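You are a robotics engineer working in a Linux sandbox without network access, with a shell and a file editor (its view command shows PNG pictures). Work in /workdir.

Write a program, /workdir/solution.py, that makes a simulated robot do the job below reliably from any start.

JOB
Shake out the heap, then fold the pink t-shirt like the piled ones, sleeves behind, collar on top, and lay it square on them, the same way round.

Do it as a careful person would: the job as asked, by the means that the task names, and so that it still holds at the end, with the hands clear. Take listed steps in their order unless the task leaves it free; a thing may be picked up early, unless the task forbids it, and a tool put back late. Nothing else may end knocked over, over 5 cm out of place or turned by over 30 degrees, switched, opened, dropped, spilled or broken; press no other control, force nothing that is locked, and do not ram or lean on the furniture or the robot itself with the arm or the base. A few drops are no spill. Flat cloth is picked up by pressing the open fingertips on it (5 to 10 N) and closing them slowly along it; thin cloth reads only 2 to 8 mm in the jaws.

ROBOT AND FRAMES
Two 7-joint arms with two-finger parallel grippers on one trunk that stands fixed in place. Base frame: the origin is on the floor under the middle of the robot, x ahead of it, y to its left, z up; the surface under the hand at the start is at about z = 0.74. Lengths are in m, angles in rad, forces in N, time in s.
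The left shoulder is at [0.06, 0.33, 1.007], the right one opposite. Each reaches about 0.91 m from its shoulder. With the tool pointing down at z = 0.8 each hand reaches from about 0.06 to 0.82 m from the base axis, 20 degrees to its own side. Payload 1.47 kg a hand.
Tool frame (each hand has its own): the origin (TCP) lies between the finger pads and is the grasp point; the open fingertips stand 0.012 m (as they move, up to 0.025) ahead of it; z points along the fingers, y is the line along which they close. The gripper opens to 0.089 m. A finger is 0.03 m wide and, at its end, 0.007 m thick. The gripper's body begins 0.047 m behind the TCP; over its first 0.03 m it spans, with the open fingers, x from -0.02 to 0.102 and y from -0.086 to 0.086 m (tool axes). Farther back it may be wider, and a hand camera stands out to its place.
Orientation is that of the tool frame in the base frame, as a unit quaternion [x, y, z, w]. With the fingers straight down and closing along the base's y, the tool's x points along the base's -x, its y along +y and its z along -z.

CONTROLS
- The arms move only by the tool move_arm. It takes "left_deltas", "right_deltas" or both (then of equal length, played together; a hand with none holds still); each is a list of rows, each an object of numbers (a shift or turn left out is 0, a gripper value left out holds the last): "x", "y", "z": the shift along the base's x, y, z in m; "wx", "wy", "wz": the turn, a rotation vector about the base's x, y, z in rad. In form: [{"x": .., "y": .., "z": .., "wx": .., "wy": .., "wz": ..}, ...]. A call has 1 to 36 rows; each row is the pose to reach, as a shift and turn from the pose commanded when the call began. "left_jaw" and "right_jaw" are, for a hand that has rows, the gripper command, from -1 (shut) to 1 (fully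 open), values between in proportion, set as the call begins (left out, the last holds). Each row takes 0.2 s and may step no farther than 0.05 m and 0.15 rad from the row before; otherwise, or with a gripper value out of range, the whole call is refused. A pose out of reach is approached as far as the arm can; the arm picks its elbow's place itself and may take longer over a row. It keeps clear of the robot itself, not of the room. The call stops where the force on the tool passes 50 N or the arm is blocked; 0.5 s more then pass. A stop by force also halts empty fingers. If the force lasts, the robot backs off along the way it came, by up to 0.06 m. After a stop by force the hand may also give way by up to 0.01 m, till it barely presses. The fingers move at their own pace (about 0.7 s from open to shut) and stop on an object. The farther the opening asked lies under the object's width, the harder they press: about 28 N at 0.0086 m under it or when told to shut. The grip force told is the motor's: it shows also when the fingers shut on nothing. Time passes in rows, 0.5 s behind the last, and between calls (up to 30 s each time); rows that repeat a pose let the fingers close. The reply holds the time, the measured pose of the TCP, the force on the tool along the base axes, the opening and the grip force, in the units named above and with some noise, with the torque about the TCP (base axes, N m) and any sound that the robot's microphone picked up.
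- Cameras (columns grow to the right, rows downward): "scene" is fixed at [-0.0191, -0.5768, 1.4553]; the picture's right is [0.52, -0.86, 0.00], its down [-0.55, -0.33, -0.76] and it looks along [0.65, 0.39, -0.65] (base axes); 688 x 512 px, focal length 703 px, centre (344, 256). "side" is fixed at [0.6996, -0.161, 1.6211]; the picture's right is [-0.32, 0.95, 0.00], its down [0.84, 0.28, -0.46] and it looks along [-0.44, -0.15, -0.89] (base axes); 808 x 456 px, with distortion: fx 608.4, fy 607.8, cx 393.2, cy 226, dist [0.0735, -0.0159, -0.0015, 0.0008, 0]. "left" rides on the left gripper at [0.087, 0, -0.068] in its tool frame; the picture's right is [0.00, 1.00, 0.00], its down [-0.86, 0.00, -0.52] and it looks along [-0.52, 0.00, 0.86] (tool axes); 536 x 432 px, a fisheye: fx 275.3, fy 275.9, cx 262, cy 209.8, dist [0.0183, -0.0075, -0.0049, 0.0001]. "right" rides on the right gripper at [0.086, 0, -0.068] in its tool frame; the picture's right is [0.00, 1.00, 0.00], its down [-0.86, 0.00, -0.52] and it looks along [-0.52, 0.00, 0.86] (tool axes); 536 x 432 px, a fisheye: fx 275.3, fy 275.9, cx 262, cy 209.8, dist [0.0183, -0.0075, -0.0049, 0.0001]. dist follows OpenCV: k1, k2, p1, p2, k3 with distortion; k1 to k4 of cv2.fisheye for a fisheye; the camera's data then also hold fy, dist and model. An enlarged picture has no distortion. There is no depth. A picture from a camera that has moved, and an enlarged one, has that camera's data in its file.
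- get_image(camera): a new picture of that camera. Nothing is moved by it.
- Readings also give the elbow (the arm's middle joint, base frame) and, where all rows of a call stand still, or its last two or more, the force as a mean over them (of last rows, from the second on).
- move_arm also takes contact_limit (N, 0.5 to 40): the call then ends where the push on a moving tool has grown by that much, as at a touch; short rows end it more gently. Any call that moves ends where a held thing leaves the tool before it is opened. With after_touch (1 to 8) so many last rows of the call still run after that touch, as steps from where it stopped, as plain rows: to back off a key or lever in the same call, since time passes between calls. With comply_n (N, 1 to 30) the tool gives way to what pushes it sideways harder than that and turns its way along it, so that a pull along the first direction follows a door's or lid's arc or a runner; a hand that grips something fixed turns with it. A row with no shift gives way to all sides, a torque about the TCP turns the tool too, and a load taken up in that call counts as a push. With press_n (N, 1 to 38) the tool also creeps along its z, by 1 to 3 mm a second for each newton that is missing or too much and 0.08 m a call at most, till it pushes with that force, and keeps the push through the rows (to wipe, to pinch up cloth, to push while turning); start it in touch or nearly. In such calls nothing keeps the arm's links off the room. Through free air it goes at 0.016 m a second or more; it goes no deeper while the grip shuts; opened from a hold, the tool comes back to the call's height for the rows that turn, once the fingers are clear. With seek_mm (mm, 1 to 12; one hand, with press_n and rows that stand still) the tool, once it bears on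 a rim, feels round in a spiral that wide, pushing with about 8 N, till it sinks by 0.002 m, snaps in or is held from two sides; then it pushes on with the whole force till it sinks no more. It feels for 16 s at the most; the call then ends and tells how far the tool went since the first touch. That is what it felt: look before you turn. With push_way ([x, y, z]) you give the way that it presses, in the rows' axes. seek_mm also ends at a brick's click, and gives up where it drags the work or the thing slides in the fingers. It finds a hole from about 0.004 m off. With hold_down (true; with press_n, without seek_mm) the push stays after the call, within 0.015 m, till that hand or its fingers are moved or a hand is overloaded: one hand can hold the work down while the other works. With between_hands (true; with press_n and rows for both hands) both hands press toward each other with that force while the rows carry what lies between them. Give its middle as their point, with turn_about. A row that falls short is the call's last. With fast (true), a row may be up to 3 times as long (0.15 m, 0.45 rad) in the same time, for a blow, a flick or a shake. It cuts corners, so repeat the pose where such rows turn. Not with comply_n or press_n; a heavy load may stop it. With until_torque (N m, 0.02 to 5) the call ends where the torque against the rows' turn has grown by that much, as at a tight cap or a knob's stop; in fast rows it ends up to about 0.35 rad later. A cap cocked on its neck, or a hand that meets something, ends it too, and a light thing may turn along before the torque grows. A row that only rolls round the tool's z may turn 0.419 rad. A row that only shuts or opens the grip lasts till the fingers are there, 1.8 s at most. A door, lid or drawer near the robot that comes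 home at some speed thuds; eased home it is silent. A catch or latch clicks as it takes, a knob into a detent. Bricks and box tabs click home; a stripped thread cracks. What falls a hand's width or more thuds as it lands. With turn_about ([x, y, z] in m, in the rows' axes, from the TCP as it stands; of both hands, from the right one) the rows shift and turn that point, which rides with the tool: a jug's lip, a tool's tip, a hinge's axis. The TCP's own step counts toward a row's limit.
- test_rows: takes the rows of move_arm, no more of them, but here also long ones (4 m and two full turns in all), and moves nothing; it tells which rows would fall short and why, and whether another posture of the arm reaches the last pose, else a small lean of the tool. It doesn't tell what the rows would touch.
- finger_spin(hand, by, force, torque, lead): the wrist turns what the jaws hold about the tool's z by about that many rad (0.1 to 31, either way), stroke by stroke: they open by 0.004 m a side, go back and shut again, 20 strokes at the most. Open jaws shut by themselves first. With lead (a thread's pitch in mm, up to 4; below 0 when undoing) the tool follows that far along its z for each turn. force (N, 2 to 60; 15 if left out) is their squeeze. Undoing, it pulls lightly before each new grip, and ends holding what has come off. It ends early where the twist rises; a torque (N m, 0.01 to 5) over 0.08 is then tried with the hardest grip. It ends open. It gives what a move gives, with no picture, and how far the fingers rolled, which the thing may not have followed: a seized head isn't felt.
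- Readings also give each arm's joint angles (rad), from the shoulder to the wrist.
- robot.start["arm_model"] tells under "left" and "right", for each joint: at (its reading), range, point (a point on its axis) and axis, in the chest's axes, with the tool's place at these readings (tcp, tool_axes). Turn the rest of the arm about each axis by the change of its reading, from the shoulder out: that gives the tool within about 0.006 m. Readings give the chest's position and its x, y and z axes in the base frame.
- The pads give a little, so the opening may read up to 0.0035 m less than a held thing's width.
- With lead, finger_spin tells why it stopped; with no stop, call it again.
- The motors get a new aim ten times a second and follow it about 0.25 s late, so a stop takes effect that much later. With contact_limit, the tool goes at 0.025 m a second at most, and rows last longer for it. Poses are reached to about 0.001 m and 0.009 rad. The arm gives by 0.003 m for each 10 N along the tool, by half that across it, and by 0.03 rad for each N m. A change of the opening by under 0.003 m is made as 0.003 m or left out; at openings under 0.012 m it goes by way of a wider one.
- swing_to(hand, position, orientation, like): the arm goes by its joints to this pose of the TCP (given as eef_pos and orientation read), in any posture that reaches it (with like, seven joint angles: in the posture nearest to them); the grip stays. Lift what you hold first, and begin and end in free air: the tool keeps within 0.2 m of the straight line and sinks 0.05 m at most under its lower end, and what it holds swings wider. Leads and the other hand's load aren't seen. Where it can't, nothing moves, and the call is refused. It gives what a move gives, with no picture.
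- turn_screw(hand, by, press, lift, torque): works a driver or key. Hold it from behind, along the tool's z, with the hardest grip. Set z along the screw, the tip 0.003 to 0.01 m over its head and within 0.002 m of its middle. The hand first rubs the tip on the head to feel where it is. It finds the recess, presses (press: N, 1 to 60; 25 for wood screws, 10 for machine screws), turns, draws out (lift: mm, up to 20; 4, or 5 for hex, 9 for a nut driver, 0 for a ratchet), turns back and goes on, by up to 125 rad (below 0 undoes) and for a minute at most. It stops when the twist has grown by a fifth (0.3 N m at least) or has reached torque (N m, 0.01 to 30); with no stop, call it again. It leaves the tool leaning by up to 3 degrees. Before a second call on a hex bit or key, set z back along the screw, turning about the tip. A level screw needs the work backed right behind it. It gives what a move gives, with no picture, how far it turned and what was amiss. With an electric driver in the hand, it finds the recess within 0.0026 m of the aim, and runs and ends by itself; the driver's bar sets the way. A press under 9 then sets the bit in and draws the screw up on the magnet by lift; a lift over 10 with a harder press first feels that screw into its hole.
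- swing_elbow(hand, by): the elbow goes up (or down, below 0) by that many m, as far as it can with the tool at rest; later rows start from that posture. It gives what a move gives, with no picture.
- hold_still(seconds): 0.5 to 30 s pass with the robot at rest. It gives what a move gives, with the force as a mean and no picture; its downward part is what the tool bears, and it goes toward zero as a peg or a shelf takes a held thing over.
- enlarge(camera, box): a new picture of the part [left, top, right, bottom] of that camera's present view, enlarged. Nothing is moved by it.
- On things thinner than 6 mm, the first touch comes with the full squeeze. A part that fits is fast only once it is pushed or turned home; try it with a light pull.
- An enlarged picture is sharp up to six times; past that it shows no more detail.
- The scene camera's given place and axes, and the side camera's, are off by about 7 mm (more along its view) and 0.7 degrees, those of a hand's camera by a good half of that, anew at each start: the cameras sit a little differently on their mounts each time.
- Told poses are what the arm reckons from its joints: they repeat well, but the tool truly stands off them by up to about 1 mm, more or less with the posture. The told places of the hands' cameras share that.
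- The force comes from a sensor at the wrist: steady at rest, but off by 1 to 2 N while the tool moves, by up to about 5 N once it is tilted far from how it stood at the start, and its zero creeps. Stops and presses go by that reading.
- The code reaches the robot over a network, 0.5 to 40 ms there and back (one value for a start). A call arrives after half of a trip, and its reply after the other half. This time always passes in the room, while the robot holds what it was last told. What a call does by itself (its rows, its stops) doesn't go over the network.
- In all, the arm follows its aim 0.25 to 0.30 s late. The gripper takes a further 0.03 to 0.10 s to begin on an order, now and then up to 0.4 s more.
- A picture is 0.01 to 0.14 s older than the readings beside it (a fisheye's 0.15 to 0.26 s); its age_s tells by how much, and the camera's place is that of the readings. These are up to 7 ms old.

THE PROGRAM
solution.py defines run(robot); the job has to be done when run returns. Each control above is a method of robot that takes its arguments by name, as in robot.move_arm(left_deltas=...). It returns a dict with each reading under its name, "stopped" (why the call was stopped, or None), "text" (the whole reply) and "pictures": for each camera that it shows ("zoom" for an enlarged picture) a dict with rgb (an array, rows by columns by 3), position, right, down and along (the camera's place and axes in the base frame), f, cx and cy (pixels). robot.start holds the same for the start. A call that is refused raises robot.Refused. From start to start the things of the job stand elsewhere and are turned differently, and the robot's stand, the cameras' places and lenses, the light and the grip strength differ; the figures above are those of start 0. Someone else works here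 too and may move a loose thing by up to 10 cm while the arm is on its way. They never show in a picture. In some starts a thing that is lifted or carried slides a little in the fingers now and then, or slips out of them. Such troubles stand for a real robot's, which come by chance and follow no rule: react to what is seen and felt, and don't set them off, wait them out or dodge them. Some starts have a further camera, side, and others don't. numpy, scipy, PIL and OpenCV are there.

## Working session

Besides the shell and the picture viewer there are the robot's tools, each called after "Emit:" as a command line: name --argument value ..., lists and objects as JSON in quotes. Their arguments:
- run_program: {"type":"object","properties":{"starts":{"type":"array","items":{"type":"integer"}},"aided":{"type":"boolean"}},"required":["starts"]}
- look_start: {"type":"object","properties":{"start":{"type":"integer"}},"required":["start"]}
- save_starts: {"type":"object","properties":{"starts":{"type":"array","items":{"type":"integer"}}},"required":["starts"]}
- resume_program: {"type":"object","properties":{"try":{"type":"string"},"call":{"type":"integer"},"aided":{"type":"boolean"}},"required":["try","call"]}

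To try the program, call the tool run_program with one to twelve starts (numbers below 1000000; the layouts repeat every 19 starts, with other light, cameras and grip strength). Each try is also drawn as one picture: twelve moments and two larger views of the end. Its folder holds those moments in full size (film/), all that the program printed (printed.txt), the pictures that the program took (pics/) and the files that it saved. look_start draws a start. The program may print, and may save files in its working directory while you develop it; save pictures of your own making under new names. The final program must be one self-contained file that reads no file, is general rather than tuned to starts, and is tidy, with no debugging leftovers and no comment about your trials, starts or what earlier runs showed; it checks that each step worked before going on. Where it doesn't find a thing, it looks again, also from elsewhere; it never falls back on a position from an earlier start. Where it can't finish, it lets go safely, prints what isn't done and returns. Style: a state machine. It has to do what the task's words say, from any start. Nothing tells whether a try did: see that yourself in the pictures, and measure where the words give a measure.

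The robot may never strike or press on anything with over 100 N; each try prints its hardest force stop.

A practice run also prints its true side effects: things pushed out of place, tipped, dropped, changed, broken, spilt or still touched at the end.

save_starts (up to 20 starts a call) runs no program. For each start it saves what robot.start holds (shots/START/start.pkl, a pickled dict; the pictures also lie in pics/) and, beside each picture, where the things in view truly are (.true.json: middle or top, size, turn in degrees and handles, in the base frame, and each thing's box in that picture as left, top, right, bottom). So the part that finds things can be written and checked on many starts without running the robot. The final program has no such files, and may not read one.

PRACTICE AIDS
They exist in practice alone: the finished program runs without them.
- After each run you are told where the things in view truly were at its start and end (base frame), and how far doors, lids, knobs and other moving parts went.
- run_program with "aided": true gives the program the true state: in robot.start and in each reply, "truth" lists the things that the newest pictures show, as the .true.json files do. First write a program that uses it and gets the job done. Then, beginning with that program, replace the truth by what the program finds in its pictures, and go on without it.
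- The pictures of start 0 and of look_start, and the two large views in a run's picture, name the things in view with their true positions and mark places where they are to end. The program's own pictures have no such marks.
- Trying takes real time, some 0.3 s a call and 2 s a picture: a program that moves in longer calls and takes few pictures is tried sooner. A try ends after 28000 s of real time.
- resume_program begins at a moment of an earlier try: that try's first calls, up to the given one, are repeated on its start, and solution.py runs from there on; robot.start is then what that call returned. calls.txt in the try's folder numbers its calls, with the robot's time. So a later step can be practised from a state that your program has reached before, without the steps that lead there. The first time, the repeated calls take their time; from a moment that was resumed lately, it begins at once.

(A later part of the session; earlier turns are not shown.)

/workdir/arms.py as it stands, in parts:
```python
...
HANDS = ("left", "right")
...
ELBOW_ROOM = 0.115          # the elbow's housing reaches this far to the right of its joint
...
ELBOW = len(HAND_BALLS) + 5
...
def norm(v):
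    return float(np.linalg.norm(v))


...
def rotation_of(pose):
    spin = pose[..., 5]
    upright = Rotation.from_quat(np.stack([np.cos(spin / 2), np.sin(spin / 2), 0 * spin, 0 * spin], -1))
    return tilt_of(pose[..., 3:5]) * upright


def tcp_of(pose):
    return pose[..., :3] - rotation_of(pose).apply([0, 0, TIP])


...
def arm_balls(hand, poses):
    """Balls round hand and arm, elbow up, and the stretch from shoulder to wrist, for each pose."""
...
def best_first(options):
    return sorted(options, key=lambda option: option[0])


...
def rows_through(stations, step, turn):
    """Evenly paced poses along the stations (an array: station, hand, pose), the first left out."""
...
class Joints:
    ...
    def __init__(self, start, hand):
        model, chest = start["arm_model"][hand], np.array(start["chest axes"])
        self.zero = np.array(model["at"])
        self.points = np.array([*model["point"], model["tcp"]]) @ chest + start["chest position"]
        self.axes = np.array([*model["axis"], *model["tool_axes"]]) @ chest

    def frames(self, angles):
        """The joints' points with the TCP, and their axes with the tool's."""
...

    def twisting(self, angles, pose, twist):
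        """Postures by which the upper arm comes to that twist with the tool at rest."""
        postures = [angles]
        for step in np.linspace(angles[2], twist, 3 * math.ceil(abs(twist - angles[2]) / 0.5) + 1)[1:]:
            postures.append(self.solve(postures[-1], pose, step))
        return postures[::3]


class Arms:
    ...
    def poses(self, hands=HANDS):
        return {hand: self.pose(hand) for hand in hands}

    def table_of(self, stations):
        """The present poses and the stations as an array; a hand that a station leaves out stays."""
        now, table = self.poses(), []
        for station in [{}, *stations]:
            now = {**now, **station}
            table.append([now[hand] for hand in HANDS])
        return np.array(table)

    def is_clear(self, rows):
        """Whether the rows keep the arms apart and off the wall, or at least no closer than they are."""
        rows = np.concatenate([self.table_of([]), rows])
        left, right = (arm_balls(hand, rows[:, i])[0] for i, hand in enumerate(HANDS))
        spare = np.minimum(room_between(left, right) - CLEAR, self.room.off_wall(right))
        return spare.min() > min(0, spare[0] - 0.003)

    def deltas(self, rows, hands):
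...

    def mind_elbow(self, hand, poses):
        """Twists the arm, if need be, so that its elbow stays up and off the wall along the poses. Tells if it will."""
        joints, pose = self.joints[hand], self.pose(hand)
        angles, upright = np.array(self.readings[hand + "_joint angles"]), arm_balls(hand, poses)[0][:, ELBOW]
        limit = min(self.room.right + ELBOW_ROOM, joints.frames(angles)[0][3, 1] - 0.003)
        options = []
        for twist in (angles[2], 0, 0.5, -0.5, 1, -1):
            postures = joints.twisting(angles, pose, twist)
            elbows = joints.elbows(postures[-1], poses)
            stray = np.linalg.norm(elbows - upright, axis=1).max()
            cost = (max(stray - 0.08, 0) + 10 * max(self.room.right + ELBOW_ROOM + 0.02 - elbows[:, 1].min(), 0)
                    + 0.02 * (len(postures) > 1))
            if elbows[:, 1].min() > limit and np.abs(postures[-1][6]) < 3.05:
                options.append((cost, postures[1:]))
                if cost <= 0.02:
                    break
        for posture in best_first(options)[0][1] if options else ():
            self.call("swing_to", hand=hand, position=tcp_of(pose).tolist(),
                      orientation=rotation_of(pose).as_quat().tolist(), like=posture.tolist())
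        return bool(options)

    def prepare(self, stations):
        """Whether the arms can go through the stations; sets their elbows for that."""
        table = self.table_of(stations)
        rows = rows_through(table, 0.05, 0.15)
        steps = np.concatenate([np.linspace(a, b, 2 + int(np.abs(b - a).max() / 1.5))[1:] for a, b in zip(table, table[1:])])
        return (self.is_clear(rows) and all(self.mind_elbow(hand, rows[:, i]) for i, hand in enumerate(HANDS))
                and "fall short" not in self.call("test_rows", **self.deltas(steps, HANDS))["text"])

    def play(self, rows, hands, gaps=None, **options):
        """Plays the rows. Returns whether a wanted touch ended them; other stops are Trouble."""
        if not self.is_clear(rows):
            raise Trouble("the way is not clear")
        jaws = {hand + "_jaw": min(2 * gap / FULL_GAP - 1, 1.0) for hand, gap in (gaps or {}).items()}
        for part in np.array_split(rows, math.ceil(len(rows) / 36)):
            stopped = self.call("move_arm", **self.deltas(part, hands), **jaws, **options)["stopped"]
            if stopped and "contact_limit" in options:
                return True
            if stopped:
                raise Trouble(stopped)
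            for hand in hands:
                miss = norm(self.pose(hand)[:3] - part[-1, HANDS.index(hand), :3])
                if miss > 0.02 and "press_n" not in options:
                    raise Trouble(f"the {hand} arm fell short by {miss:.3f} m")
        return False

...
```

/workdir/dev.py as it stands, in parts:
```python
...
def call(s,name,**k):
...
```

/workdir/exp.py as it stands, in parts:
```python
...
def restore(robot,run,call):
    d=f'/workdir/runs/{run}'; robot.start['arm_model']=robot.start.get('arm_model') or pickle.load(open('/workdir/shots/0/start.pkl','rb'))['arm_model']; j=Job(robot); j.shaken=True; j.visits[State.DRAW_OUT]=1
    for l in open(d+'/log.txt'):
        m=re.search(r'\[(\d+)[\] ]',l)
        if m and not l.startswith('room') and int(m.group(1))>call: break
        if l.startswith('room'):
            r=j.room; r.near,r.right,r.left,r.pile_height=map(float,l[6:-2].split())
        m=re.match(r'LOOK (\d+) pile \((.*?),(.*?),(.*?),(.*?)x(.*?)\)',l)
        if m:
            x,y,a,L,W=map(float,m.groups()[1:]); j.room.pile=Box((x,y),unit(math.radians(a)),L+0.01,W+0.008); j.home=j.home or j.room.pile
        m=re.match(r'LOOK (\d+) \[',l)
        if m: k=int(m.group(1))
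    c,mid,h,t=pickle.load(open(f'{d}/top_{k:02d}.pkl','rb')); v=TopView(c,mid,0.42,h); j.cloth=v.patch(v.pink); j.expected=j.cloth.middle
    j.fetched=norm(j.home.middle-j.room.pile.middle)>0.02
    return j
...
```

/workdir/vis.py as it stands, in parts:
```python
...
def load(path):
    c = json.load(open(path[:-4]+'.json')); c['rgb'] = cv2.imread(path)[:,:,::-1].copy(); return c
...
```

```bash
cd /workdir; cat summ.py tops.py folds.py
```

```text
import sys,glob,re
# summ.py RUN : one line of states per start, plus troubles and misfits
for d in sorted(glob.glob('runs/%03d_*'%int(sys.argv[1])),key=lambda d:int(d.split('start')[1].split('_')[0])):
    n=int(d.split('start')[1].split('_')[0]); o=[]; ex=[]; t=0
    for l in open(d+'/log.txt'):
        m=re.match(r'== (\w+) \[(\d+)\]',l)
        if m: o.append(m.group(1)[:4]+m.group(2))
        elif l.startswith('!!'): o.append('<'+l[3:90].strip()+'>')
        elif l.startswith('   misfit'): ex.append(l.strip())
        elif 'Traceback' in l: o.append('CRASH')
        elif 'swing]' in l: o.append('~')
        m=re.search(r't=([\d.]+)',l)
        if m: t=m.group(1)
    print(f'{n}({n%19}) t={t}',' '.join(o))
    if len(sys.argv)>2:
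        for e in ex[:1] if sys.argv[2]=='1' else ex: print('     ',e)
import sys,glob,cv2,numpy as np
from vis import sheet
# tops.py RUN [starts,comma or all] [from:to] [tile]
run=int(sys.argv[1]); st=sys.argv[2] if len(sys.argv)>2 else 'all'; sl=sys.argv[3] if len(sys.argv)>3 else ':'; w=int(sys.argv[4]) if len(sys.argv)>4 else 160
R=[]
for d in sorted(glob.glob('runs/%03d_*'%run),key=lambda d:int(d.split('start')[1].split('_')[0])):
    n=d.split('start')[1]
    if st!='all' and n not in st.split(','): continue
    F=sorted(glob.glob(d+'/top_*pink*.jpg'))
    F=eval('F['+sl+']') if ':' in sl else [f for f in F if any(k in f for k in sl.split(','))]
    R.append([(cv2.imread(f)[:,:,::-1],n+' '+f.split('/')[-1][4:-4].replace('_pink_',' ')) for f in F])
if len(sys.argv)>5: A=[t for r in R for t in r]; c=int(sys.argv[5])
else:
    c=max(map(len,R)); A=[t for r in R for t in r+[(np.zeros((9,9,3),'u1'),'')]*(c-len(r))]
sheet([a for a,_ in A],c,'v/a.jpg',(w,w),[b for _,b in A])
import sys,glob,re,numpy as np
np.set_printoptions(precision=0,suppress=True,linewidth=200)
for run in sys.argv[1:]:
  for d in sorted(glob.glob('runs/%03d_*'%int(run))):
    L=open(d+'/log.txt').read().split('\n'); prev=None; st=None; g=''
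    for i,l in enumerate(L):
        if l.startswith('== '): st=l.split()[1]; g=''
        if st=='fold_side' and not g:
            m=re.findall(r' g(0\.00\d+)',l)
            if len(m)==2: g='/'.join(str(round(float(x)*1e4)) for x in m)
        m=re.match(r'LOOK \d+ \[(\d+)\].*front \((.*?),(.*?),(.*?),',l)
        if m:
            p=np.array([float(m.group(2)),float(m.group(3))]); a=np.radians(float(m.group(4))); S=np.array(L[i+1].split('[')[1].strip(' ]').split(),float)*1e3
            if st=='fold_side' and prev is not None and g:
                dt=(p-prev[0])@[-np.sin(a),np.cos(a)]*1e3; ds=(p-prev[0])@[np.cos(a),np.sin(a)]*1e3
                print(d[5:].replace('_start',' '),m.group(1),'u',m.group(4),g,'star ds %.0f dt %.0f'%(ds,dt),'R',prev[1][[0,7]],'>',S[[0,3,7]],'L',prev[1][[8,15]],'>',S[[8,11,15]])
            prev=p,S
```

```bash
cd /workdir && ls runs | tr '\n' ' ' | cut -c1-2500; echo; for d in runs/02[3-9]* runs/03[0-8]*; do echo "== $d"; head -c 420 $d/printed.txt; done 2>/dev/null | cut -c1-260 | head -150
```

```text
002_start0 003_start0 003_start19 003_start38 003_start57 004_start0 004_start19 004_start38 004_start57 005_start38 006_start38 007_start38 008_start38 009_start38 010_start38 011_start38 012_start38 013_start38 014_start38 015_start38 016_start38 017_start38 018_start38 019_start38 020_start0 020_start1 020_start10 020_start11 020_start2 020_start3 020_start4 020_start5 020_start6 020_start7 020_start8 020_start9 021_start76 021_start77 021_start78 021_start79 021_start80 021_start81 021_start82 021_start83 021_start84 021_start85 021_start86 021_start87 022_start76 022_start77 022_start78 022_start79 022_start80 022_start81 022_start82 022_start83 022_start85 022_start87 023_start80 024_start80 025_start80 026_start80 027_start80 028_start80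 029_start80 030_start0 030_start19 031_start82 032_start80 033_start80 034_start0 035_start0 035_start79 036_start80 037_start79 038_start79 039_start103 039_start106 039_start12 039_start13 039_start14 039_start15 039_start16 039_start17 039_start18 039_start95 039_start96 039_start98 

== runs/023_start80
{'look': ['scene', 'side', 'left']}
misfit [-0.001 -0.003  0.026  0.021] L [0.089 0.099 0.111 0.119 0.116] R [-0.092 -0.098 -0.105 -0.113 -0.112] w [0.181 0.197 0.217 0.232 0.228]
own [ 0.109  0.082  0.096 -0.111  0.035 -0.013  0.066  0.025  0.103  0.009] corn [-0.105  0.085 -0.104 -0.085  0.09  -0.117  0.1    0.112] 0.826
== runs/024_start80
{'inset': 0.033, 'look': ['scene', 'side']}
misfit [-0.002 -0.001  0.027  0.01 ] L [0.091 0.097 0.109 0.12  0.118] R [-0.091 -0.096 -0.1   -0.102 -0.103] w [0.182 0.194 0.209 0.222 0.221]
own [ 0.104  0.089  0.101 -0.078  0.056 -0.008  0.053  0.01   0.103  0.009] corn [-0.104  0.092 -0.104 -0.085  0.099 -0.092  0.097  0.108] 0.818
== runs/025_start80
{'table': 1, 'inset': 0.02, 'toe': 0.5, 'rel': 1, 'look': ['scene']}
misfit [-0.005  0.     0.015  0.022] L [0.089 0.094 0.103 0.107 0.106] R [-0.091 -0.098 -0.108 -0.115 -0.114] w [0.18  0.192 0.212 0.222 0.221]
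own [ 0.09   0.055  0.072 -0.084  0.046 -0.012  0.048  0.006  0.098  0.004] corn [ 0.091  0.098 -0.101  0.091 -0.103 -0.086  0.083 -0.111] 0.777
== runs/026_start80
{'table': 1, 'inset': 0.02, 'pull': -0.03, 'rel': 1, 'look': ['scene']}
misfit [-0.01   0.     0.015  0.024] L [0.077 0.088 0.1   0.107 0.108] R [-0.077 -0.091 -0.105 -0.117 -0.114] w [0.155 0.179 0.206 0.224 0.222]
own [ 0.091  0.057  0.067 -0.098  0.044 -0.008  0.05  -0.004  0.095  0.011] corn [ 0.085  0.106 -0.1    0.082 -0.104 -0.074  0.073 -0.117] 0.781
== runs/027_start80
{'table': 1, 'inset': 0.02, 'pull': 0.015, 'rel': 1, 'look': ['scene']}
misfit [-0.005 -0.002  0.028  0.02 ] L [0.097 0.105 0.11  0.118 0.121] R [-0.094 -0.103 -0.105 -0.111 -0.113] w [0.191 0.207 0.215 0.228 0.234]
own [ 0.095  0.093  0.081 -0.105  0.037 -0.017  0.05   0.007  0.099  0.005] corn [ 0.085  0.126 -0.102  0.099 -0.105 -0.086  0.083 -0.108] 0.778
== runs/028_start80
{'table': 1, 'inset': 0.048, 'rel': 1}
misfit [-0.01  -0.002  0.014  0.012] L [0.089 0.096 0.104 0.107 0.105] R [-0.088 -0.094 -0.099 -0.103 -0.105] w [0.177 0.189 0.203 0.21  0.21 ]
own [ 0.055  0.054  0.062 -0.027  0.027 -0.002  0.046 -0.006  0.094 -0.001] corn [ 0.088  0.103 -0.104  0.089 -0.099 -0.087  0.081 -0.108] 0.781
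== runs/029_start80
{'table': 1, 'inset': 0.062, 'rel': 1}
misfit [-0.006 -0.002  0.006  0.006] L [0.091 0.091 0.097 0.1   0.096] R [-0.086 -0.092 -0.095 -0.097 -0.099] w [0.177 0.183 0.192 0.197 0.195]
own [ 0.089  0.056  0.081 -0.029  0.024  0.015  0.039 -0.018  0.091  0.001] corn [ 0.094  0.087 -0.104  0.088 -0.1   -0.085  0.086 -0.1  ] 0.787
== runs/030_start0
[ 0.46 -0.07  1.02  0.01  0.    0.  ] [ 0.1 -0.3  1.3] [-0.12 -0.02  0.69  1.83  0.01  1.32  0.56]

[ 0.46 -0.07  1.02  0.   -0.    1.57] [ 0.1 -0.3  1.3] [-0.08 -0.01  0.65  1.83  0.01  1.32 -1.  ]
[ 0.46 -0.07  1.02  0.    0.    3.14] [ 0.1 -0.3  1.3] [-0.04 -0.01  0.62  1.83  0.01  1.32 -2.57]

[ 0.45 -0.12  1.06  0.07  0.    2.51] [ 0.04 -0.29  1.3 ] [-0.21 -0.23  0.65  1.92  0.12  1.34 -2.1 ]
[ 0.44 -0.16  1.09 == runs/030_start19
[ 0.46 -0.07  1.02  0.    0.    0.  ] [ 0.1 -0.3  1.3] [-0.49 -0.02  1.06  1.83  0.02  1.32  0.56]

[ 0.46 -0.07  1.02  0.    0.    1.57] [ 0.1 -0.3  1.3] [-0.42 -0.02  0.98  1.83  0.02  1.32 -1.  ]
[ 0.46 -0.07  1.02  0.01  0.    3.15] [ 0.1 -0.3  1.3] [-0.34 -0.03  0.91  1.84  0.02  1.31 -2.58]

[ 0.45 -0.12  1.06  0.07  0.    2.51] [ 0.04 -0.28  1.3 ] [-0.4  -0.27  0.8   1.92  0.17  1.35 -2.15]
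[ 0.44 -0.16  1.09 == runs/031_start82
[ 0.44 -0.14  0.99 -0.    0.    3.14] [ 0.094 -0.389  1.297] [ 1.45 -0.3  -0.89  2.08 -0.24  1.26 -2.48]
[ 0.44 -0.16  1.01  0.03  0.    2.82] [ 0.08  -0.407  1.294] [ 1.35 -0.37 -0.78  2.09 -0.28  1.3  -2.15]
[ 0.43 -0.17  1.04  0.06  0.    2.51] [ 0.065 -0.419  1.291] [ 1.25 -0.42 -0.68  2.09 -0.3   1.34 -1.85]
[ 0.43 -0.19  1.06  0.1  -0.    2.2 ] [ 0.048 -0.427  1.288] [ 1.15 -0.47 -0.59  2.1  -0.32  1.37 -1.55]
== runs/032_start80
{'table': 1, 'one': 1, 'look': ['scene']}
misfit [-0.007 -0.004  0.019  0.049] L [0.044 0.06  0.079 0.102 0.111] R [-0.064 -0.113 -0.141 -0.088 -0.095] w [0.108 0.173 0.22  0.19  0.205]
own [ 0.072  0.101  0.042 -0.067  0.065 -0.085  0.091  0.055  0.082 -0.039] corn [ 0.092  0.112 -0.105  0.024 -0.014 -0.141  0.099 -0.07 ] 0.799
== runs/033_start80
{'f': 'zfold', 'look': ['scene']}
misfit [-0.004 -0.006  0.049  0.018] L [0.101 0.142 0.137 0.131 0.124] R [-0.106 -0.11  -0.104 -0.094 -0.09 ] w [0.207 0.252 0.24  0.225 0.215]
own [ 0.086  0.116  0.072 -0.068 -0.061 -0.046 -0.055  0.146  0.103  0.01 ] corn [ 0.089  0.126 -0.069  0.145 -0.086 -0.104  0.099 -0.079] 0.79
{'f': 'transfer', 'look': ['scene']}
misfit [-0.018  0.033  0.066  0.016] L [0.146 0.142 0.147 0.1== runs/034_start0
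oo 0   30(-82)   30(-41)   30(-44)   30(-22)
oo 0.2   30(-41)   30(-49)   30(-23)   30(  1)
oo 0.4   30(-44)   30(-23)   30(  1)   30(  7)
oo 0.6   30(-22)   30(  1)   30(  7)   30( 12)
oo 0.8   30(  0)   30(  6)   30( 12)   30( 17)
io 0   30(-82)   30(-40)   30(-38)   30(-42)
io 0.2   30(-41)   30(-41)   30(-44)   30(-35)
io 0.4   30(-43)   30(-45)   30(-41)   30(-28)
io 0.6   30(-45)   30(-46)   30(-29)   30( -4)
i== runs/035_start0
start left 0.0 [0.15 0.26 1.28] [0.14 0.26 1.28] [ 0.55  0.21  0.2   1.55 -0.04  1.39 -2.39] -3.14
start right 0.0 [ 0.03 -0.25  1.29] [-0.   -0.29  1.3 ] [-1.01 -0.46  0.34  2.06  0.15  1.52  2.43] -3.14
up left 1.8 [0.15 0.26 1.28] [0.14 0.26 1.28] [ 0.55  0.21  0.2   1.55 -0.04  1.39 -2.39] -3.14
up right 1.8 [ 0.03 -0.25  1.29] [-0.   -0.29  1.3 ] [-1.01 -0.46  0.34  2.06  0.15  1.52  2.43] -3.14
['time: 1.8', 'r== runs/035_start79
start left 0.0 [0.17 0.24 1.27] [0.16 0.23 1.27] [ 0.59  0.3   0.24  1.48 -0.07  1.36 -2.31] -3.14
start right 0.0 [ 0.05 -0.28  1.3 ] [ 0.03 -0.31  1.3 ] [-1.02 -0.34  0.37  1.96  0.12  1.5   2.46] -3.14
up left 1.8 [0.17 0.24 1.27] [0.16 0.23 1.27] [ 0.59  0.3   0.24  1.48 -0.07  1.36 -2.31] -3.14
up right 1.8 [ 0.05 -0.28  1.3 ] [ 0.03 -0.31  1.3 ] [-1.02 -0.34  0.37  1.96  0.12  1.5   2.46] -3.14
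['time: 1.8', 'r== runs/036_start80
{'run': '022_start80', 'call': 88}
misfit [ 0.15  -0.107  0.463 -0.23 ] L [0.    0.    0.219 0.359 0.446] R [0.    0.    0.187 0.175 0.165] w [0.    0.    0.032 0.184 0.281]
own [0.028 0.162 0.109 0.138 0.155 0.46  0.183 0.46  0.189 0.555] corn [ 0.108  0.574 -0.022  0.181  0.156  0.121  0.273  0.519] 0.77
== runs/037_start79
{'run': '022_start79', 'call': 100}
misfit [ 0.291 -0.113  0.439 -0.403] L [0.    0.    0.413 0.53  0.524] R [0.    0.    0.369 0.361 0.354] w [0.    0.    0.044 0.169 0.17 ]
own [-0.002  0.498 -0.008  0.424  0.323  0.416  0.316  0.397  0.407  0.392] corn [ 0.007  0.55  -0.02   0.371  0.387  0.31   0.416  0.477] 0.77
== runs/038_start79
{'run': '022_start79', 'call': 100}
misfit [-0.006  0.007  0.017  0.002] L [0.081 0.092 0.102 0.109 0.108] R [-0.084 -0.089 -0.093 -0.093 -0.095] w [0.165 0.18  0.194 0.203 0.203]
own [ 0.09   0.083  0.09  -0.03   0.042  0.004  0.024  0.005  0.09  -0.001] corn [-0.113  0.08  -0.11  -0.08   0.087 -0.088  0.079  0.113] 0.818
```

```bash
cd /workdir && ls runs/039_start15 runs/039_start15/pics | head -80 | tr '\n' ' '; grep -n "== stack" -A 24 runs/039_start15/log.txt | cut -c1-230 | head -40; python -c "
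import json
print(open('runs/039_start15/printed.txt').read()[:500])"; cat vis.py | sed -n 15,40p
```

```text
runs/039_start15: calls.txt film film.png log.txt pics printed.txt solution.py top_01.pkl top_01_teal_survey.jpg top_02.pkl top_02_pink_survey.jpg top_03.pkl top_03_pink_draw_out.jpg top_04.pkl top_04_pink_shake_out.jpg top_05.pkl top_05_pink_draw_out.jpg top_06.pkl top_06_pink_shake_out.jpg top_07.pkl top_07_pink_shake_out.jpg top_08.pkl top_08_teal_spread.jpg top_09.pkl top_09_pink_spread.jpg top_10.pkl top_10_pink_fold_side.jpg top_11.pkl top_11_pink_fold_side.jpg top_12.pkl top_12_teal_fetch_pile.jpg top_13.pkl top_13_teal_fetch_pile.jpg top_14.pkl top_14_pink_stack.jpg top_15.pkl top_15_pink_check.jpg top_16.pkl top_16_pink_return_pile.jpg top_17.pkl top_17_pink_return_pile.jpg top_18.pkl top_18_pink_check.jpg top_19.pkl top_19_pink_return_pile.jpg top_20.pkl top_20_pink_return_pile.jpg top_21.pkl top_21_pink_check.jpg top_22.pkl top_22_pink_return_pile.jpg top_23.pkl top_23_pink_return_pile.jpg top_24.pkl top_24_pink_check.jpg top_25.pkl top_25_pink_return_pile.jpg  runs/039_start15/pics: 000_left.json 000_left.png 000_right.json 000_right.png 000_scene.json 000_scene.png 000_side.json 000_side.png 003_right.json 003_right.png 007_right.json 007_right.png 010_right.json 010_right.png 016_right.json 016_right.png 019_left.json 019_left.png 029_zoom.json 029_zoom.png 140:== stack [165] t=266.9
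141-  [167 t=268.8] l[0.361 0.4   1.05 ] [0. 0. 0.] F[ 0. -1.  0.] g0.0254 | r[ 0.42  -0.006  1.179] [ 0.3 -0.   0. ] F[ 0.  1. -1.] g0.0889 E [-0.3  1.3] 
142-LOOK 14 [168] at [ 0.47  -0.005] area 0.074 hems [] front (0.553,-0.004,-0,0.000x0.000) 0.0 {'lies_open': 0.5, 'top_z': 0.768}
143-   sides [-0.093 -0.087 -0.086 -0.088 -0.091 -0.089 -0.091 -0.089  0.084  0.084  0.084  0.084  0.084  0.088  0.089  0.093]
144-  [170 t=272.5] l[0.472 0.062 0.832] [-0.  -0.5  1.6] F[-0. -0.  0.] g0.0406 | r[ 0.474 -0.076  0.833] [ 0.   0.3 -1.6] F[-0.  1. -0.] g0.0406 E [-0.29  1.29] 
145-  [172 t=273.8] l[0.473 0.026 0.753] [ 0.  -0.5  1.6] F[-0. -1. -0.] g0.0406 | r[ 0.473 -0.038  0.754] [-0.   0.4 -1.6] F[-0.  0.  0.] g0.0406 E [-0.26  1.26] 
146-  [173 t=275.3] l[0.475 0.022 0.749] [ 0.  -0.5  1.6] F[-2.  1.  9.] g0.041 | r[ 0.474 -0.035  0.749] [-0.   0.4 -1.6] F[-2. -1.  9.] g0.041 E [-0.25  1.26] 
147-  [174 t=280.9] l[0.475 0.021 0.75 ] [ 0.  -0.5  1.6] F[-1. -0. 10.] g0.0062 | r[ 0.475 -0.034  0.75 ] [ 0.   0.4 -1.6] F[-2.  0.  9.] g0.0062 E [-0.25  1.26] 
148-  [175 t=283.0] l[0.471 0.022 1.021] [ 0.  -0.6  1.6] F[-0. -1.  0.] g0.0059 | r[ 0.472 -0.036  1.02 ] [-0.   0.4 -1.6] F[-0.  1. -1.] g0.0059 E [-0.31  1.3 ] 
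149-  [176 t=286.0] l[ 0.596 -0.217  1.026] [ 0.  -0.7  1.6] F[-1. -0. -0.] g0.0062 | r[ 0.596 -0.272  1.027] [-0.   0.4 -1.6] F[ 0.  1. -0.] g0.0059 E [-0.32  1.28] 
150-  [177 t=289.5] l[ 0.37  -0.217  0.8  ] [ 0.3 -0.6  1.6] F[ 0. -1.  1.] g0.0062 | r[ 0.37  -0.272  0.799] [ 0.3  0.4 -1.6] F[1. 1. 1.] g0.0059 E [-0.37  1.3 ] 
151-  [178 t=290.5] l[ 0.37  -0.216  0.799] [ 0.3 -0.6  1.6] F[-0. -1.  0.] g0.0254 | r[ 0.37  -0.272  0.799] [ 0.3  0.4 -1.6] F[ 0.  0. -0.] g0.0254 E [-0.37  1.3 ] 
152-  [179 t=291.8] l[ 0.35  -0.187  0.882] [ 0.3 -0.5  1.6] F[-0. -1.  0.] g0.0254 | r[ 0.35  -0.303  0.88 ] [ 0.3  0.3 -1.6] F[ 0.  0. -1.] g0.0254 E [-0.33  1.24] 
153-== check [179] t=291.8
154-  [180 swing] left [ 1.67  0.22 -0.56  2.26  0.44  0.12  2.3 ] [-0.007 -0.003  0.005  0.001 -0.013  0.002  0.006] None
155-  [181 swing] left [ 2.11  0.37 -1.    2.2   0.97  0.24  1.92] [-0.021 -0.014  0.021  0.002 -0.042 -0.004  0.031] None
156-  [183 t=297.4] l[0.361 0.401 1.05 ] [-0. -0.  0.] F[ 0. -1. -0.] g0.0254 | r[ 0.416 -0.244  1.08 ] [0.3 0.  0. ] F[ 1.  1. -1.] g0.0889 E [-0.37  1.28] 
157-LOOK 15 [184] at [ 0.462 -0.246] area 0.034 hems [] front None None {'lies_open': 0.25, 'top_z': 0.825}
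158-   misfit [-0.009 -0.003 -0.001  0.003] (0.462,-0.247,-0,0.210x0.185) w [0.154 0.171 0.18  0.183 0.181] fill 0.89 crease 0.09 [ 0.066  0.021  0.08  -0.025  0.033  0.021  0.044 -0.014]
159-== return_pile [184] t=297.4
160-  [186 t=299.8] l[0.36  0.4   1.051] [ 0. -0.  0.] F[ 0. -1.  0.] g0.0254 | r[ 0.465 -0.116  0.861] [-0.  -0.3  1.6] F[ 1.  0. -0.] g0.0889 E [-0.27  1.28] 
161-  [188 t=301.0] r[ 0.465 -0.117  0.8  ] [ 0.  -0.3  1.6] F[ 1.  0. -0.] g0.0889 E [-0.26  1.27] 
162-  [189 t=304.6] r[ 0.465 -0.117  0.733] [ 0.  -0.3  1.6] F[1. 0. 0.] g0.0889 E [-0.24  1.25] stopped in row 8 (right hand): the force on the tool changed by as much as was asked; the 
163-  [190 t=309.6] r[ 0.472 -0.363  0.748] [ 0.1 -0.3  1.7] F[-2. 10. 18.] g0.0909 E [-0.32  1.29] 
164-  [191 t=310.7] r[ 0.474 -0.383  0.748] [ 0.1 -0.3  1.8] F[-0.  1.  4.] g0.0909 E [-0.33  1.28] stopped in row 3 (right hand): the force on the tool passed its limit at 50 N (the reading
numpy/_core/fromnumeric.py:3860: RuntimeWarning: Mean of empty slice.
  return _methods._mean(a, axis=axis, dtype=dtype,
numpy/_core/_methods.py:136: RuntimeWarning: invalid value encountered in divide
  ret = um.true_divide(

            u, v = u*s+2*p1*u*v+p2*(r2+2*u*u), v*s+p1*(r2+2*v*v)+2*p2*u*v
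    return np.stack([fx*u+cam['cx'], fy*v+cam['cy']], -1), ok
def ortho(cam, x0,x1,y0,y1,res,z=0.74):
    xs = np.arange(x1, x0, -res); ys = np.arange(y1, y0, -res)
    X, Y = np.meshgrid(xs, ys, indexing='ij')
    uv, ok = project(cam, np.stack([X, Y, np.full_like(X, z)], -1))
    uv[~ok] = -10
    return cv2.remap(np.ascontiguousarray(cam['rgb']), uv[...,0].astype('f4'), uv[...,1].astype('f4'), cv2.INTER_CUBIC)
def load(path):
    c = json.load(open(path[:-4]+'.json')); c['rgb'] = cv2.imread(path)[:,:,::-1].copy(); return c
def sheet(tiles, cols, path, size=None, labels=None):
    out=[]
    for i,t in enumerate(tiles):
        t=np.ascontiguousarray(t)
        if size: t=cv2.resize(t,size,interpolation=cv2.INTER_AREA)
        else: t=t.copy()
        if labels: cv2.putText(t,str(labels[i]),(4,16),0,0.5,(0,0,0),3); cv2.putText(t,str(labels[i]),(4,16),0,0.5,(255,255,0),1)
        out.append(t)
    while len(out)%cols: out.append(out[0]*0)
    cv2.imwrite(path, np.vstack([np.hstack(out[i:i+cols]) for i in range(0,len(out),cols)])[:,:,::-1])
```

```bash
cd /workdir && mkdir -p old/c5 && cp arms.py see.py tracks.py job.py dev.py exp.py old/c5/ && python - <<'E'
import re
s=open('arms.py').read()
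a=s.index('    def mind_elbow'); b=s.index('    def play(')
s=s[:a]+'''    def mind_elbow(self, hand, poses):
        """Twists the arm, if need be, so that its elbow stays up and off the wall along the poses. Tells if it will."""
        joints, pose = self.joints[hand], self.pose(hand)
        angles, upright = np.array(self.readings[hand + "_joint angles"]), arm_balls(hand, poses)[0][:, ELBOW]
        limit = min(self.room.right + ELBOW_ROOM, joints.frames(angles)[0][3, 1] - 0.003)
        options = []
        for twist in (angles[2], 0, 0.5, -0.5, 1, -1):
            postures = joints.twisting(angles, pose, twist)
            elbows = joints.elbows(postures[-1], poses)
            stray = np.linalg.norm(elbows - upright, axis=1).max()
            cost = (max(stray - 0.14, 0) + 10 * max(self.room.right + ELBOW_ROOM + 0.02 - elbows[:, 1].min(), 0)
                    + 0.02 * (len(postures) > 1))
            if elbows[:, 1].min() > limit and joints.allow(postures):
                options.append((cost, postures[1:]))
                if cost <= 0.02:
                    break
        try:
            for posture in best_first(options)[0][1] if options else ():
                self.call("swing_to", hand=hand, position=tcp_of(pose).tolist(),
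                          orientation=rotation_of(pose).as_quat().tolist(), like=posture.tolist())
        except Trouble:
            return joints.elbows(np.array(self.readings[hand + "_joint angles"]), poses)[:, 1].min() > limit
        return bool(options)

    def prepare(self, stations):
        """Whether the arms can go through the stations; sets their elbows for that."""
        rows = rows_through(self.table_of(stations), 0.05, 0.15)
        steps = rows[::-math.ceil(len(rows) / 36)][::-1]
        return (self.is_clear(rows) and all(self.mind_elbow(hand, rows[:, i]) for i, hand in enumerate(HANDS))
                and "fall short" not in self.call("test_rows", **self.deltas(steps, HANDS))["text"])

'''+s[b:]
s=s.replace('''        self.zero = np.array(model["at"])
''','''        self.zero, self.ranges = np.array(model["at"]), np.array(model["range"])
''')
s=s.replace('''    def twisting(self''','''    def allow(self, postures):
        """Whether each posture lies near the one before and within the joints' ranges."""
        return all(np.abs(posture - before).max() < 0.9 and (posture > self.ranges[:, 0] + 0.05).all()
                   and (posture < self.ranges[:, 1] - 0.05).all() for before, posture in zip(postures, postures[1:]))

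    def twisting(self''')
open('arms.py','w').write(s)
import pickle
m=pickle.load(open('shots/0/start.pkl','rb'))['arm_model']; print(m['left']['range'],m['right']['range'])
E
python summ.py 39 | cut -c1-900; grep -h "test\]" runs/039*/log.txt | cut -c1-220 | sed 's/\[[0-9]* test\]//' | sort | uniq -c | sort -rn | head -12
```

```text
[[-3.05433, 3.05433], [-2.02458, 2.05949], [-3.05433, 3.05433], [-0.05236, 3.15905], [-3.05433, 3.05433], [-1.65806, 3.10669], [-3.05433, 3.05433]] [[-3.05433, 3.05433], [-2.02458, 2.05949], [-3.05433, 3.05433], [-0.05236, 3.15905], [-3.05433, 3.05433], [-1.65806, 3.10669], [-3.05433, 3.05433]]
12(12) t=12.3 surv0 <SURVEY: the arms block each other's way> surv8 <SURVEY: the arms block each other's way> surv16 <SURVEY: the arms block each other's way> surv24 <SURVEY: the arms block each other's way> <Not done: SURVEY failed too often. The pink t-shirt does not lie neatly on the pile.>
13(13) t=618.7 surv0 <SURVEY: the table's right edge is not seen> surv11 <SURVEY: the table's right edge is not seen> surv22 draw45 shak59 draw75 ~ ~ shak91 shak107 spre123 ~ fold141 fold154 ~ ~ fetc169 ~ ~ ~ ~ stac186 chec200 ~ ~ <The shirt is taken off the pile again: it does not fit the pile's edges.> draw205 retu219 <RETURN_PILE: stopped in row 32 (right hand): the force on the tool passed its limit at> retu233 ~ ~ retu248 ~ retu262 retu275 retu288 ~ retu302 retu315 ~ retu329 retu342 ~ retu356 retu369 ~ retu383 retu396 ~ retu410 <Not done: RETURN_PILE failed too often. The pink t-shirt does not lie neatly on the pil>
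14(14) t=471.3 surv0 ~ ~ draw19 shak33 ~ ~ shak51 shak67 draw83 ~ shak98 shak114 spre130 fold147 fold160 ~ ~ fold175 fold188 fetc201 stac204 chec218 <The shirt is taken off the pile again: it does not fit the pile's edges.> draw221 shak235 shak251 shak267 ~ <Not done: DRAW_OUT failed too often. The pink t-shirt does not lie neatly on the pile.>
15(15) t=355.2 surv0 <SURVEY: the table's right edge is not seen> surv11 draw28 ~ shak43 draw59 ~ shak74 shak90 spre106 fold123 fold136 fetc149 ~ ~ stac165 chec179 ~ ~ retu184 <RETURN_PILE: stopped in row 3 (right hand): the force on the tool passed its limit at 5> chec199 retu202 <RETURN_PILE: the fingers met something above the table> chec215 retu218 <RETURN_PILE: the fingers met something above the table> chec231 retu234 <STOP return_pile the fingers met something above the table> <The pink t-shirt lies folded on the pile.>
16(16) t=662.4 surv0 <SURVEY: the table's right edge is not seen> surv11 draw34 ~ shak49 spre65 ~ shak83 shak99 draw115 shak129 ~ ~ shak147 spre163 ~ ~ turn182 shak196 ~ ~ draw214 shak228 shak244 spre260 ~ ~ turn279 ~ spre294 fold311 ~ ~ ~ fold327 fetc340 ~ ~ ~ ~ ~ ~ <FETCH_PILE: swing_to was refused: -20.456435151867613 is not a number from -17.4533 to> fetc362 ~ ~ ~ ~ ~ <FETCH_PILE: swing_to was refused: it found no way there; nothing moved> ~ ~ <ASSESS: swing_to was refused: 19.811462830560373 is not a number from -17.4533 to 17.45> ~ ~ fetc384 ~ ~ ~ ~ stac397 ~ ~ ~ ~ ~ <STOP stack the arms block each other's way> <The pink t-shirt lies folded on the pile.>
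17(17) t=12.5 surv0 <SURVEY: the arms block each other's way> surv8 <SURVEY: the arms block each other's way> surv16 <SURVEY: the arms block each other's way> surv24 <SURVEY: the arms block each other's way> <Not done: SURVEY failed too often. The pink t-shirt does not lie neatly on the pile.>
18(18) t=416.4 surv0 ~ ~ draw19 shak33 shak49 spre65 fold88 shak101 draw117 ~ ~ shak133 shak149 spre165 spre188 spre208 spre228 fold248 <FOLD_SIDE: the arms cannot follow any plan> fold253 ~ ~ <FOLD_SIDE: the way is not clear> fold263 <FOLD_SIDE: the way is not clear> fold271 <FOLD_SIDE: the arms cannot follow any plan> fold276 <STOP fold_side the arms cannot follow any plan> <The pink t-shirt lies folded on the pile.>
95(0) t=330.4 surv0 <SURVEY: the arms block each other's way> surv8 draw25 shak39 draw55 ~ ~ ~ shak72 ~ shak89 spre105 ~ ~ fold124 ~ ~ fold139 ~ ~ ~ ~ shak156 draw172 shak186 <SHAKE_OUT: a hand holds no cloth> <Not done: DRAW_OUT failed too often. The pink t-shirt does not lie neatly on the pile.>
96(1) t=20.6 surv0 <SURVEY: the arms block each other's way> surv8 <SURVEY: the arms block each other's way> surv16 <SURVEY: the arms block each other's way> surv24 <SURVEY: the arms block each other's way> <Not done: SURVEY failed too often. The pink t-shirt does not lie neatly on the pile.>
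98(3) t=613.0 surv0 ~ draw18 ~ shak33 ~ ~ shak51 spre67 ~ ~ ~ fold87 shak100 ~ ~ ~ draw119 ~ ~ ~ ~ shak137 ~ shak154 shak170 ~ draw187 ~ ~ ~ ~ shak205 shak221 spre237 ~ ~ ~ fold257 ~ ~ fold272 ~ ~ ~ ~ ~ fetc290 ~ ~ stac305 chec319 retu322 ~ ~ <RETURN_PILE: stopped in row 29 (right hand): the force on the tool passed its limit at> chec338 retu341 <RETURN_PILE: the fingers met something above the table> chec354 retu357 <RETURN_PILE: the fingers met something above the table> chec370 retu373 <RETURN_PILE: the fingers met something above the table> chec386 retu389 <STOP return_pile the fingers met something above the table> <The pink t-shirt lies folded on the pile.>
103(8) t=172.4 surv0 ~ ~ draw19 <DRAW_OUT: a hand holds no cloth> draw30 shak44 shak60 spre76 <ASSESS: no pink shirt is seen whole> <ASSESS: no pink shirt is seen whole> <ASSESS: no pink shirt is seen whole> <STOP assess no pink shirt is seen whole> <The pink t-shirt lies folded on the pile.>
106(11) t=19.5 surv0 ~ <SURVEY: the arms block each other's way> surv9 <SURVEY: the arms block each other's way> surv17 <SURVEY: the arms block each other's way> surv25 <SURVEY: the arms block each other's way> <Not done: SURVEY failed too often. The pink t-shirt does not lie neatly on the pile.>
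      4    right hand would fall short: row 6, 7 (row 6: the arm would meet the robot's body; short by 0.014 m and 1.78 rad; another posture of the arm reaches the last pose)
      4    right hand would fall short: row 6 (row 6: the arm would meet the robot's body; short by 0.014 m and 1.78 rad; another posture of the arm reaches the last pose)
      4    right hand would fall short: row 3, 4, 5, 6, 7 (row 3: the arm would meet the robot's body; short by 0.002 m and 1.431 rad; another posture of the arm reaches the last pose)
      4    right hand would fall short: row 3, 4, 5, 6 (row 3: the arm would meet the robot's body; short by 0.014 m and 1.78 rad; another posture of the arm reaches the last pose)
      4    right hand would fall short: row 3, 4 (row 3: the arm would meet the robot's body; short by 0.002 m and 1.431 rad; another posture of the arm reaches the last pose)
      4    right hand would fall short: row 3 (row 3: the arm would meet the robot's body; short by 0.014 m and 1.78 rad; another posture of the arm reaches the last pose)
      4    left hand would fall short: row 6, 7 (row 6: the arm would meet the robot's body; short by 0.054 m and 1.728 rad; another posture of the arm reaches the last pose)
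      4    left hand would fall short: row 6, 7 (row 6: the arm would meet the robot's body; short by 0.048 m and 1.71 rad; another posture of the arm reaches the last pose)
      4    left hand would fall short: row 6 (row 6: the arm would meet the robot's body; short by 0.054 m and 1.728 rad; another posture of the arm reaches the last pose)
      4    left hand would fall short: row 6 (row 6: the arm would meet the robot's body; short by 0.048 m and 1.71 rad; another posture of the arm reaches the last pose)
      4    left hand would fall short: row 3, 4, 5, 6, 7 (row 3: the arm would meet the robot's body; short by 0.054 m and 1.728 rad; another posture of the arm reaches the last pose)
      4    left hand would fall short: row 3, 4, 5, 6, 7 (row 3: the arm would meet the robot's body; short by 0.048 m and 1.71 rad; another posture of the arm reaches the last pose)
```

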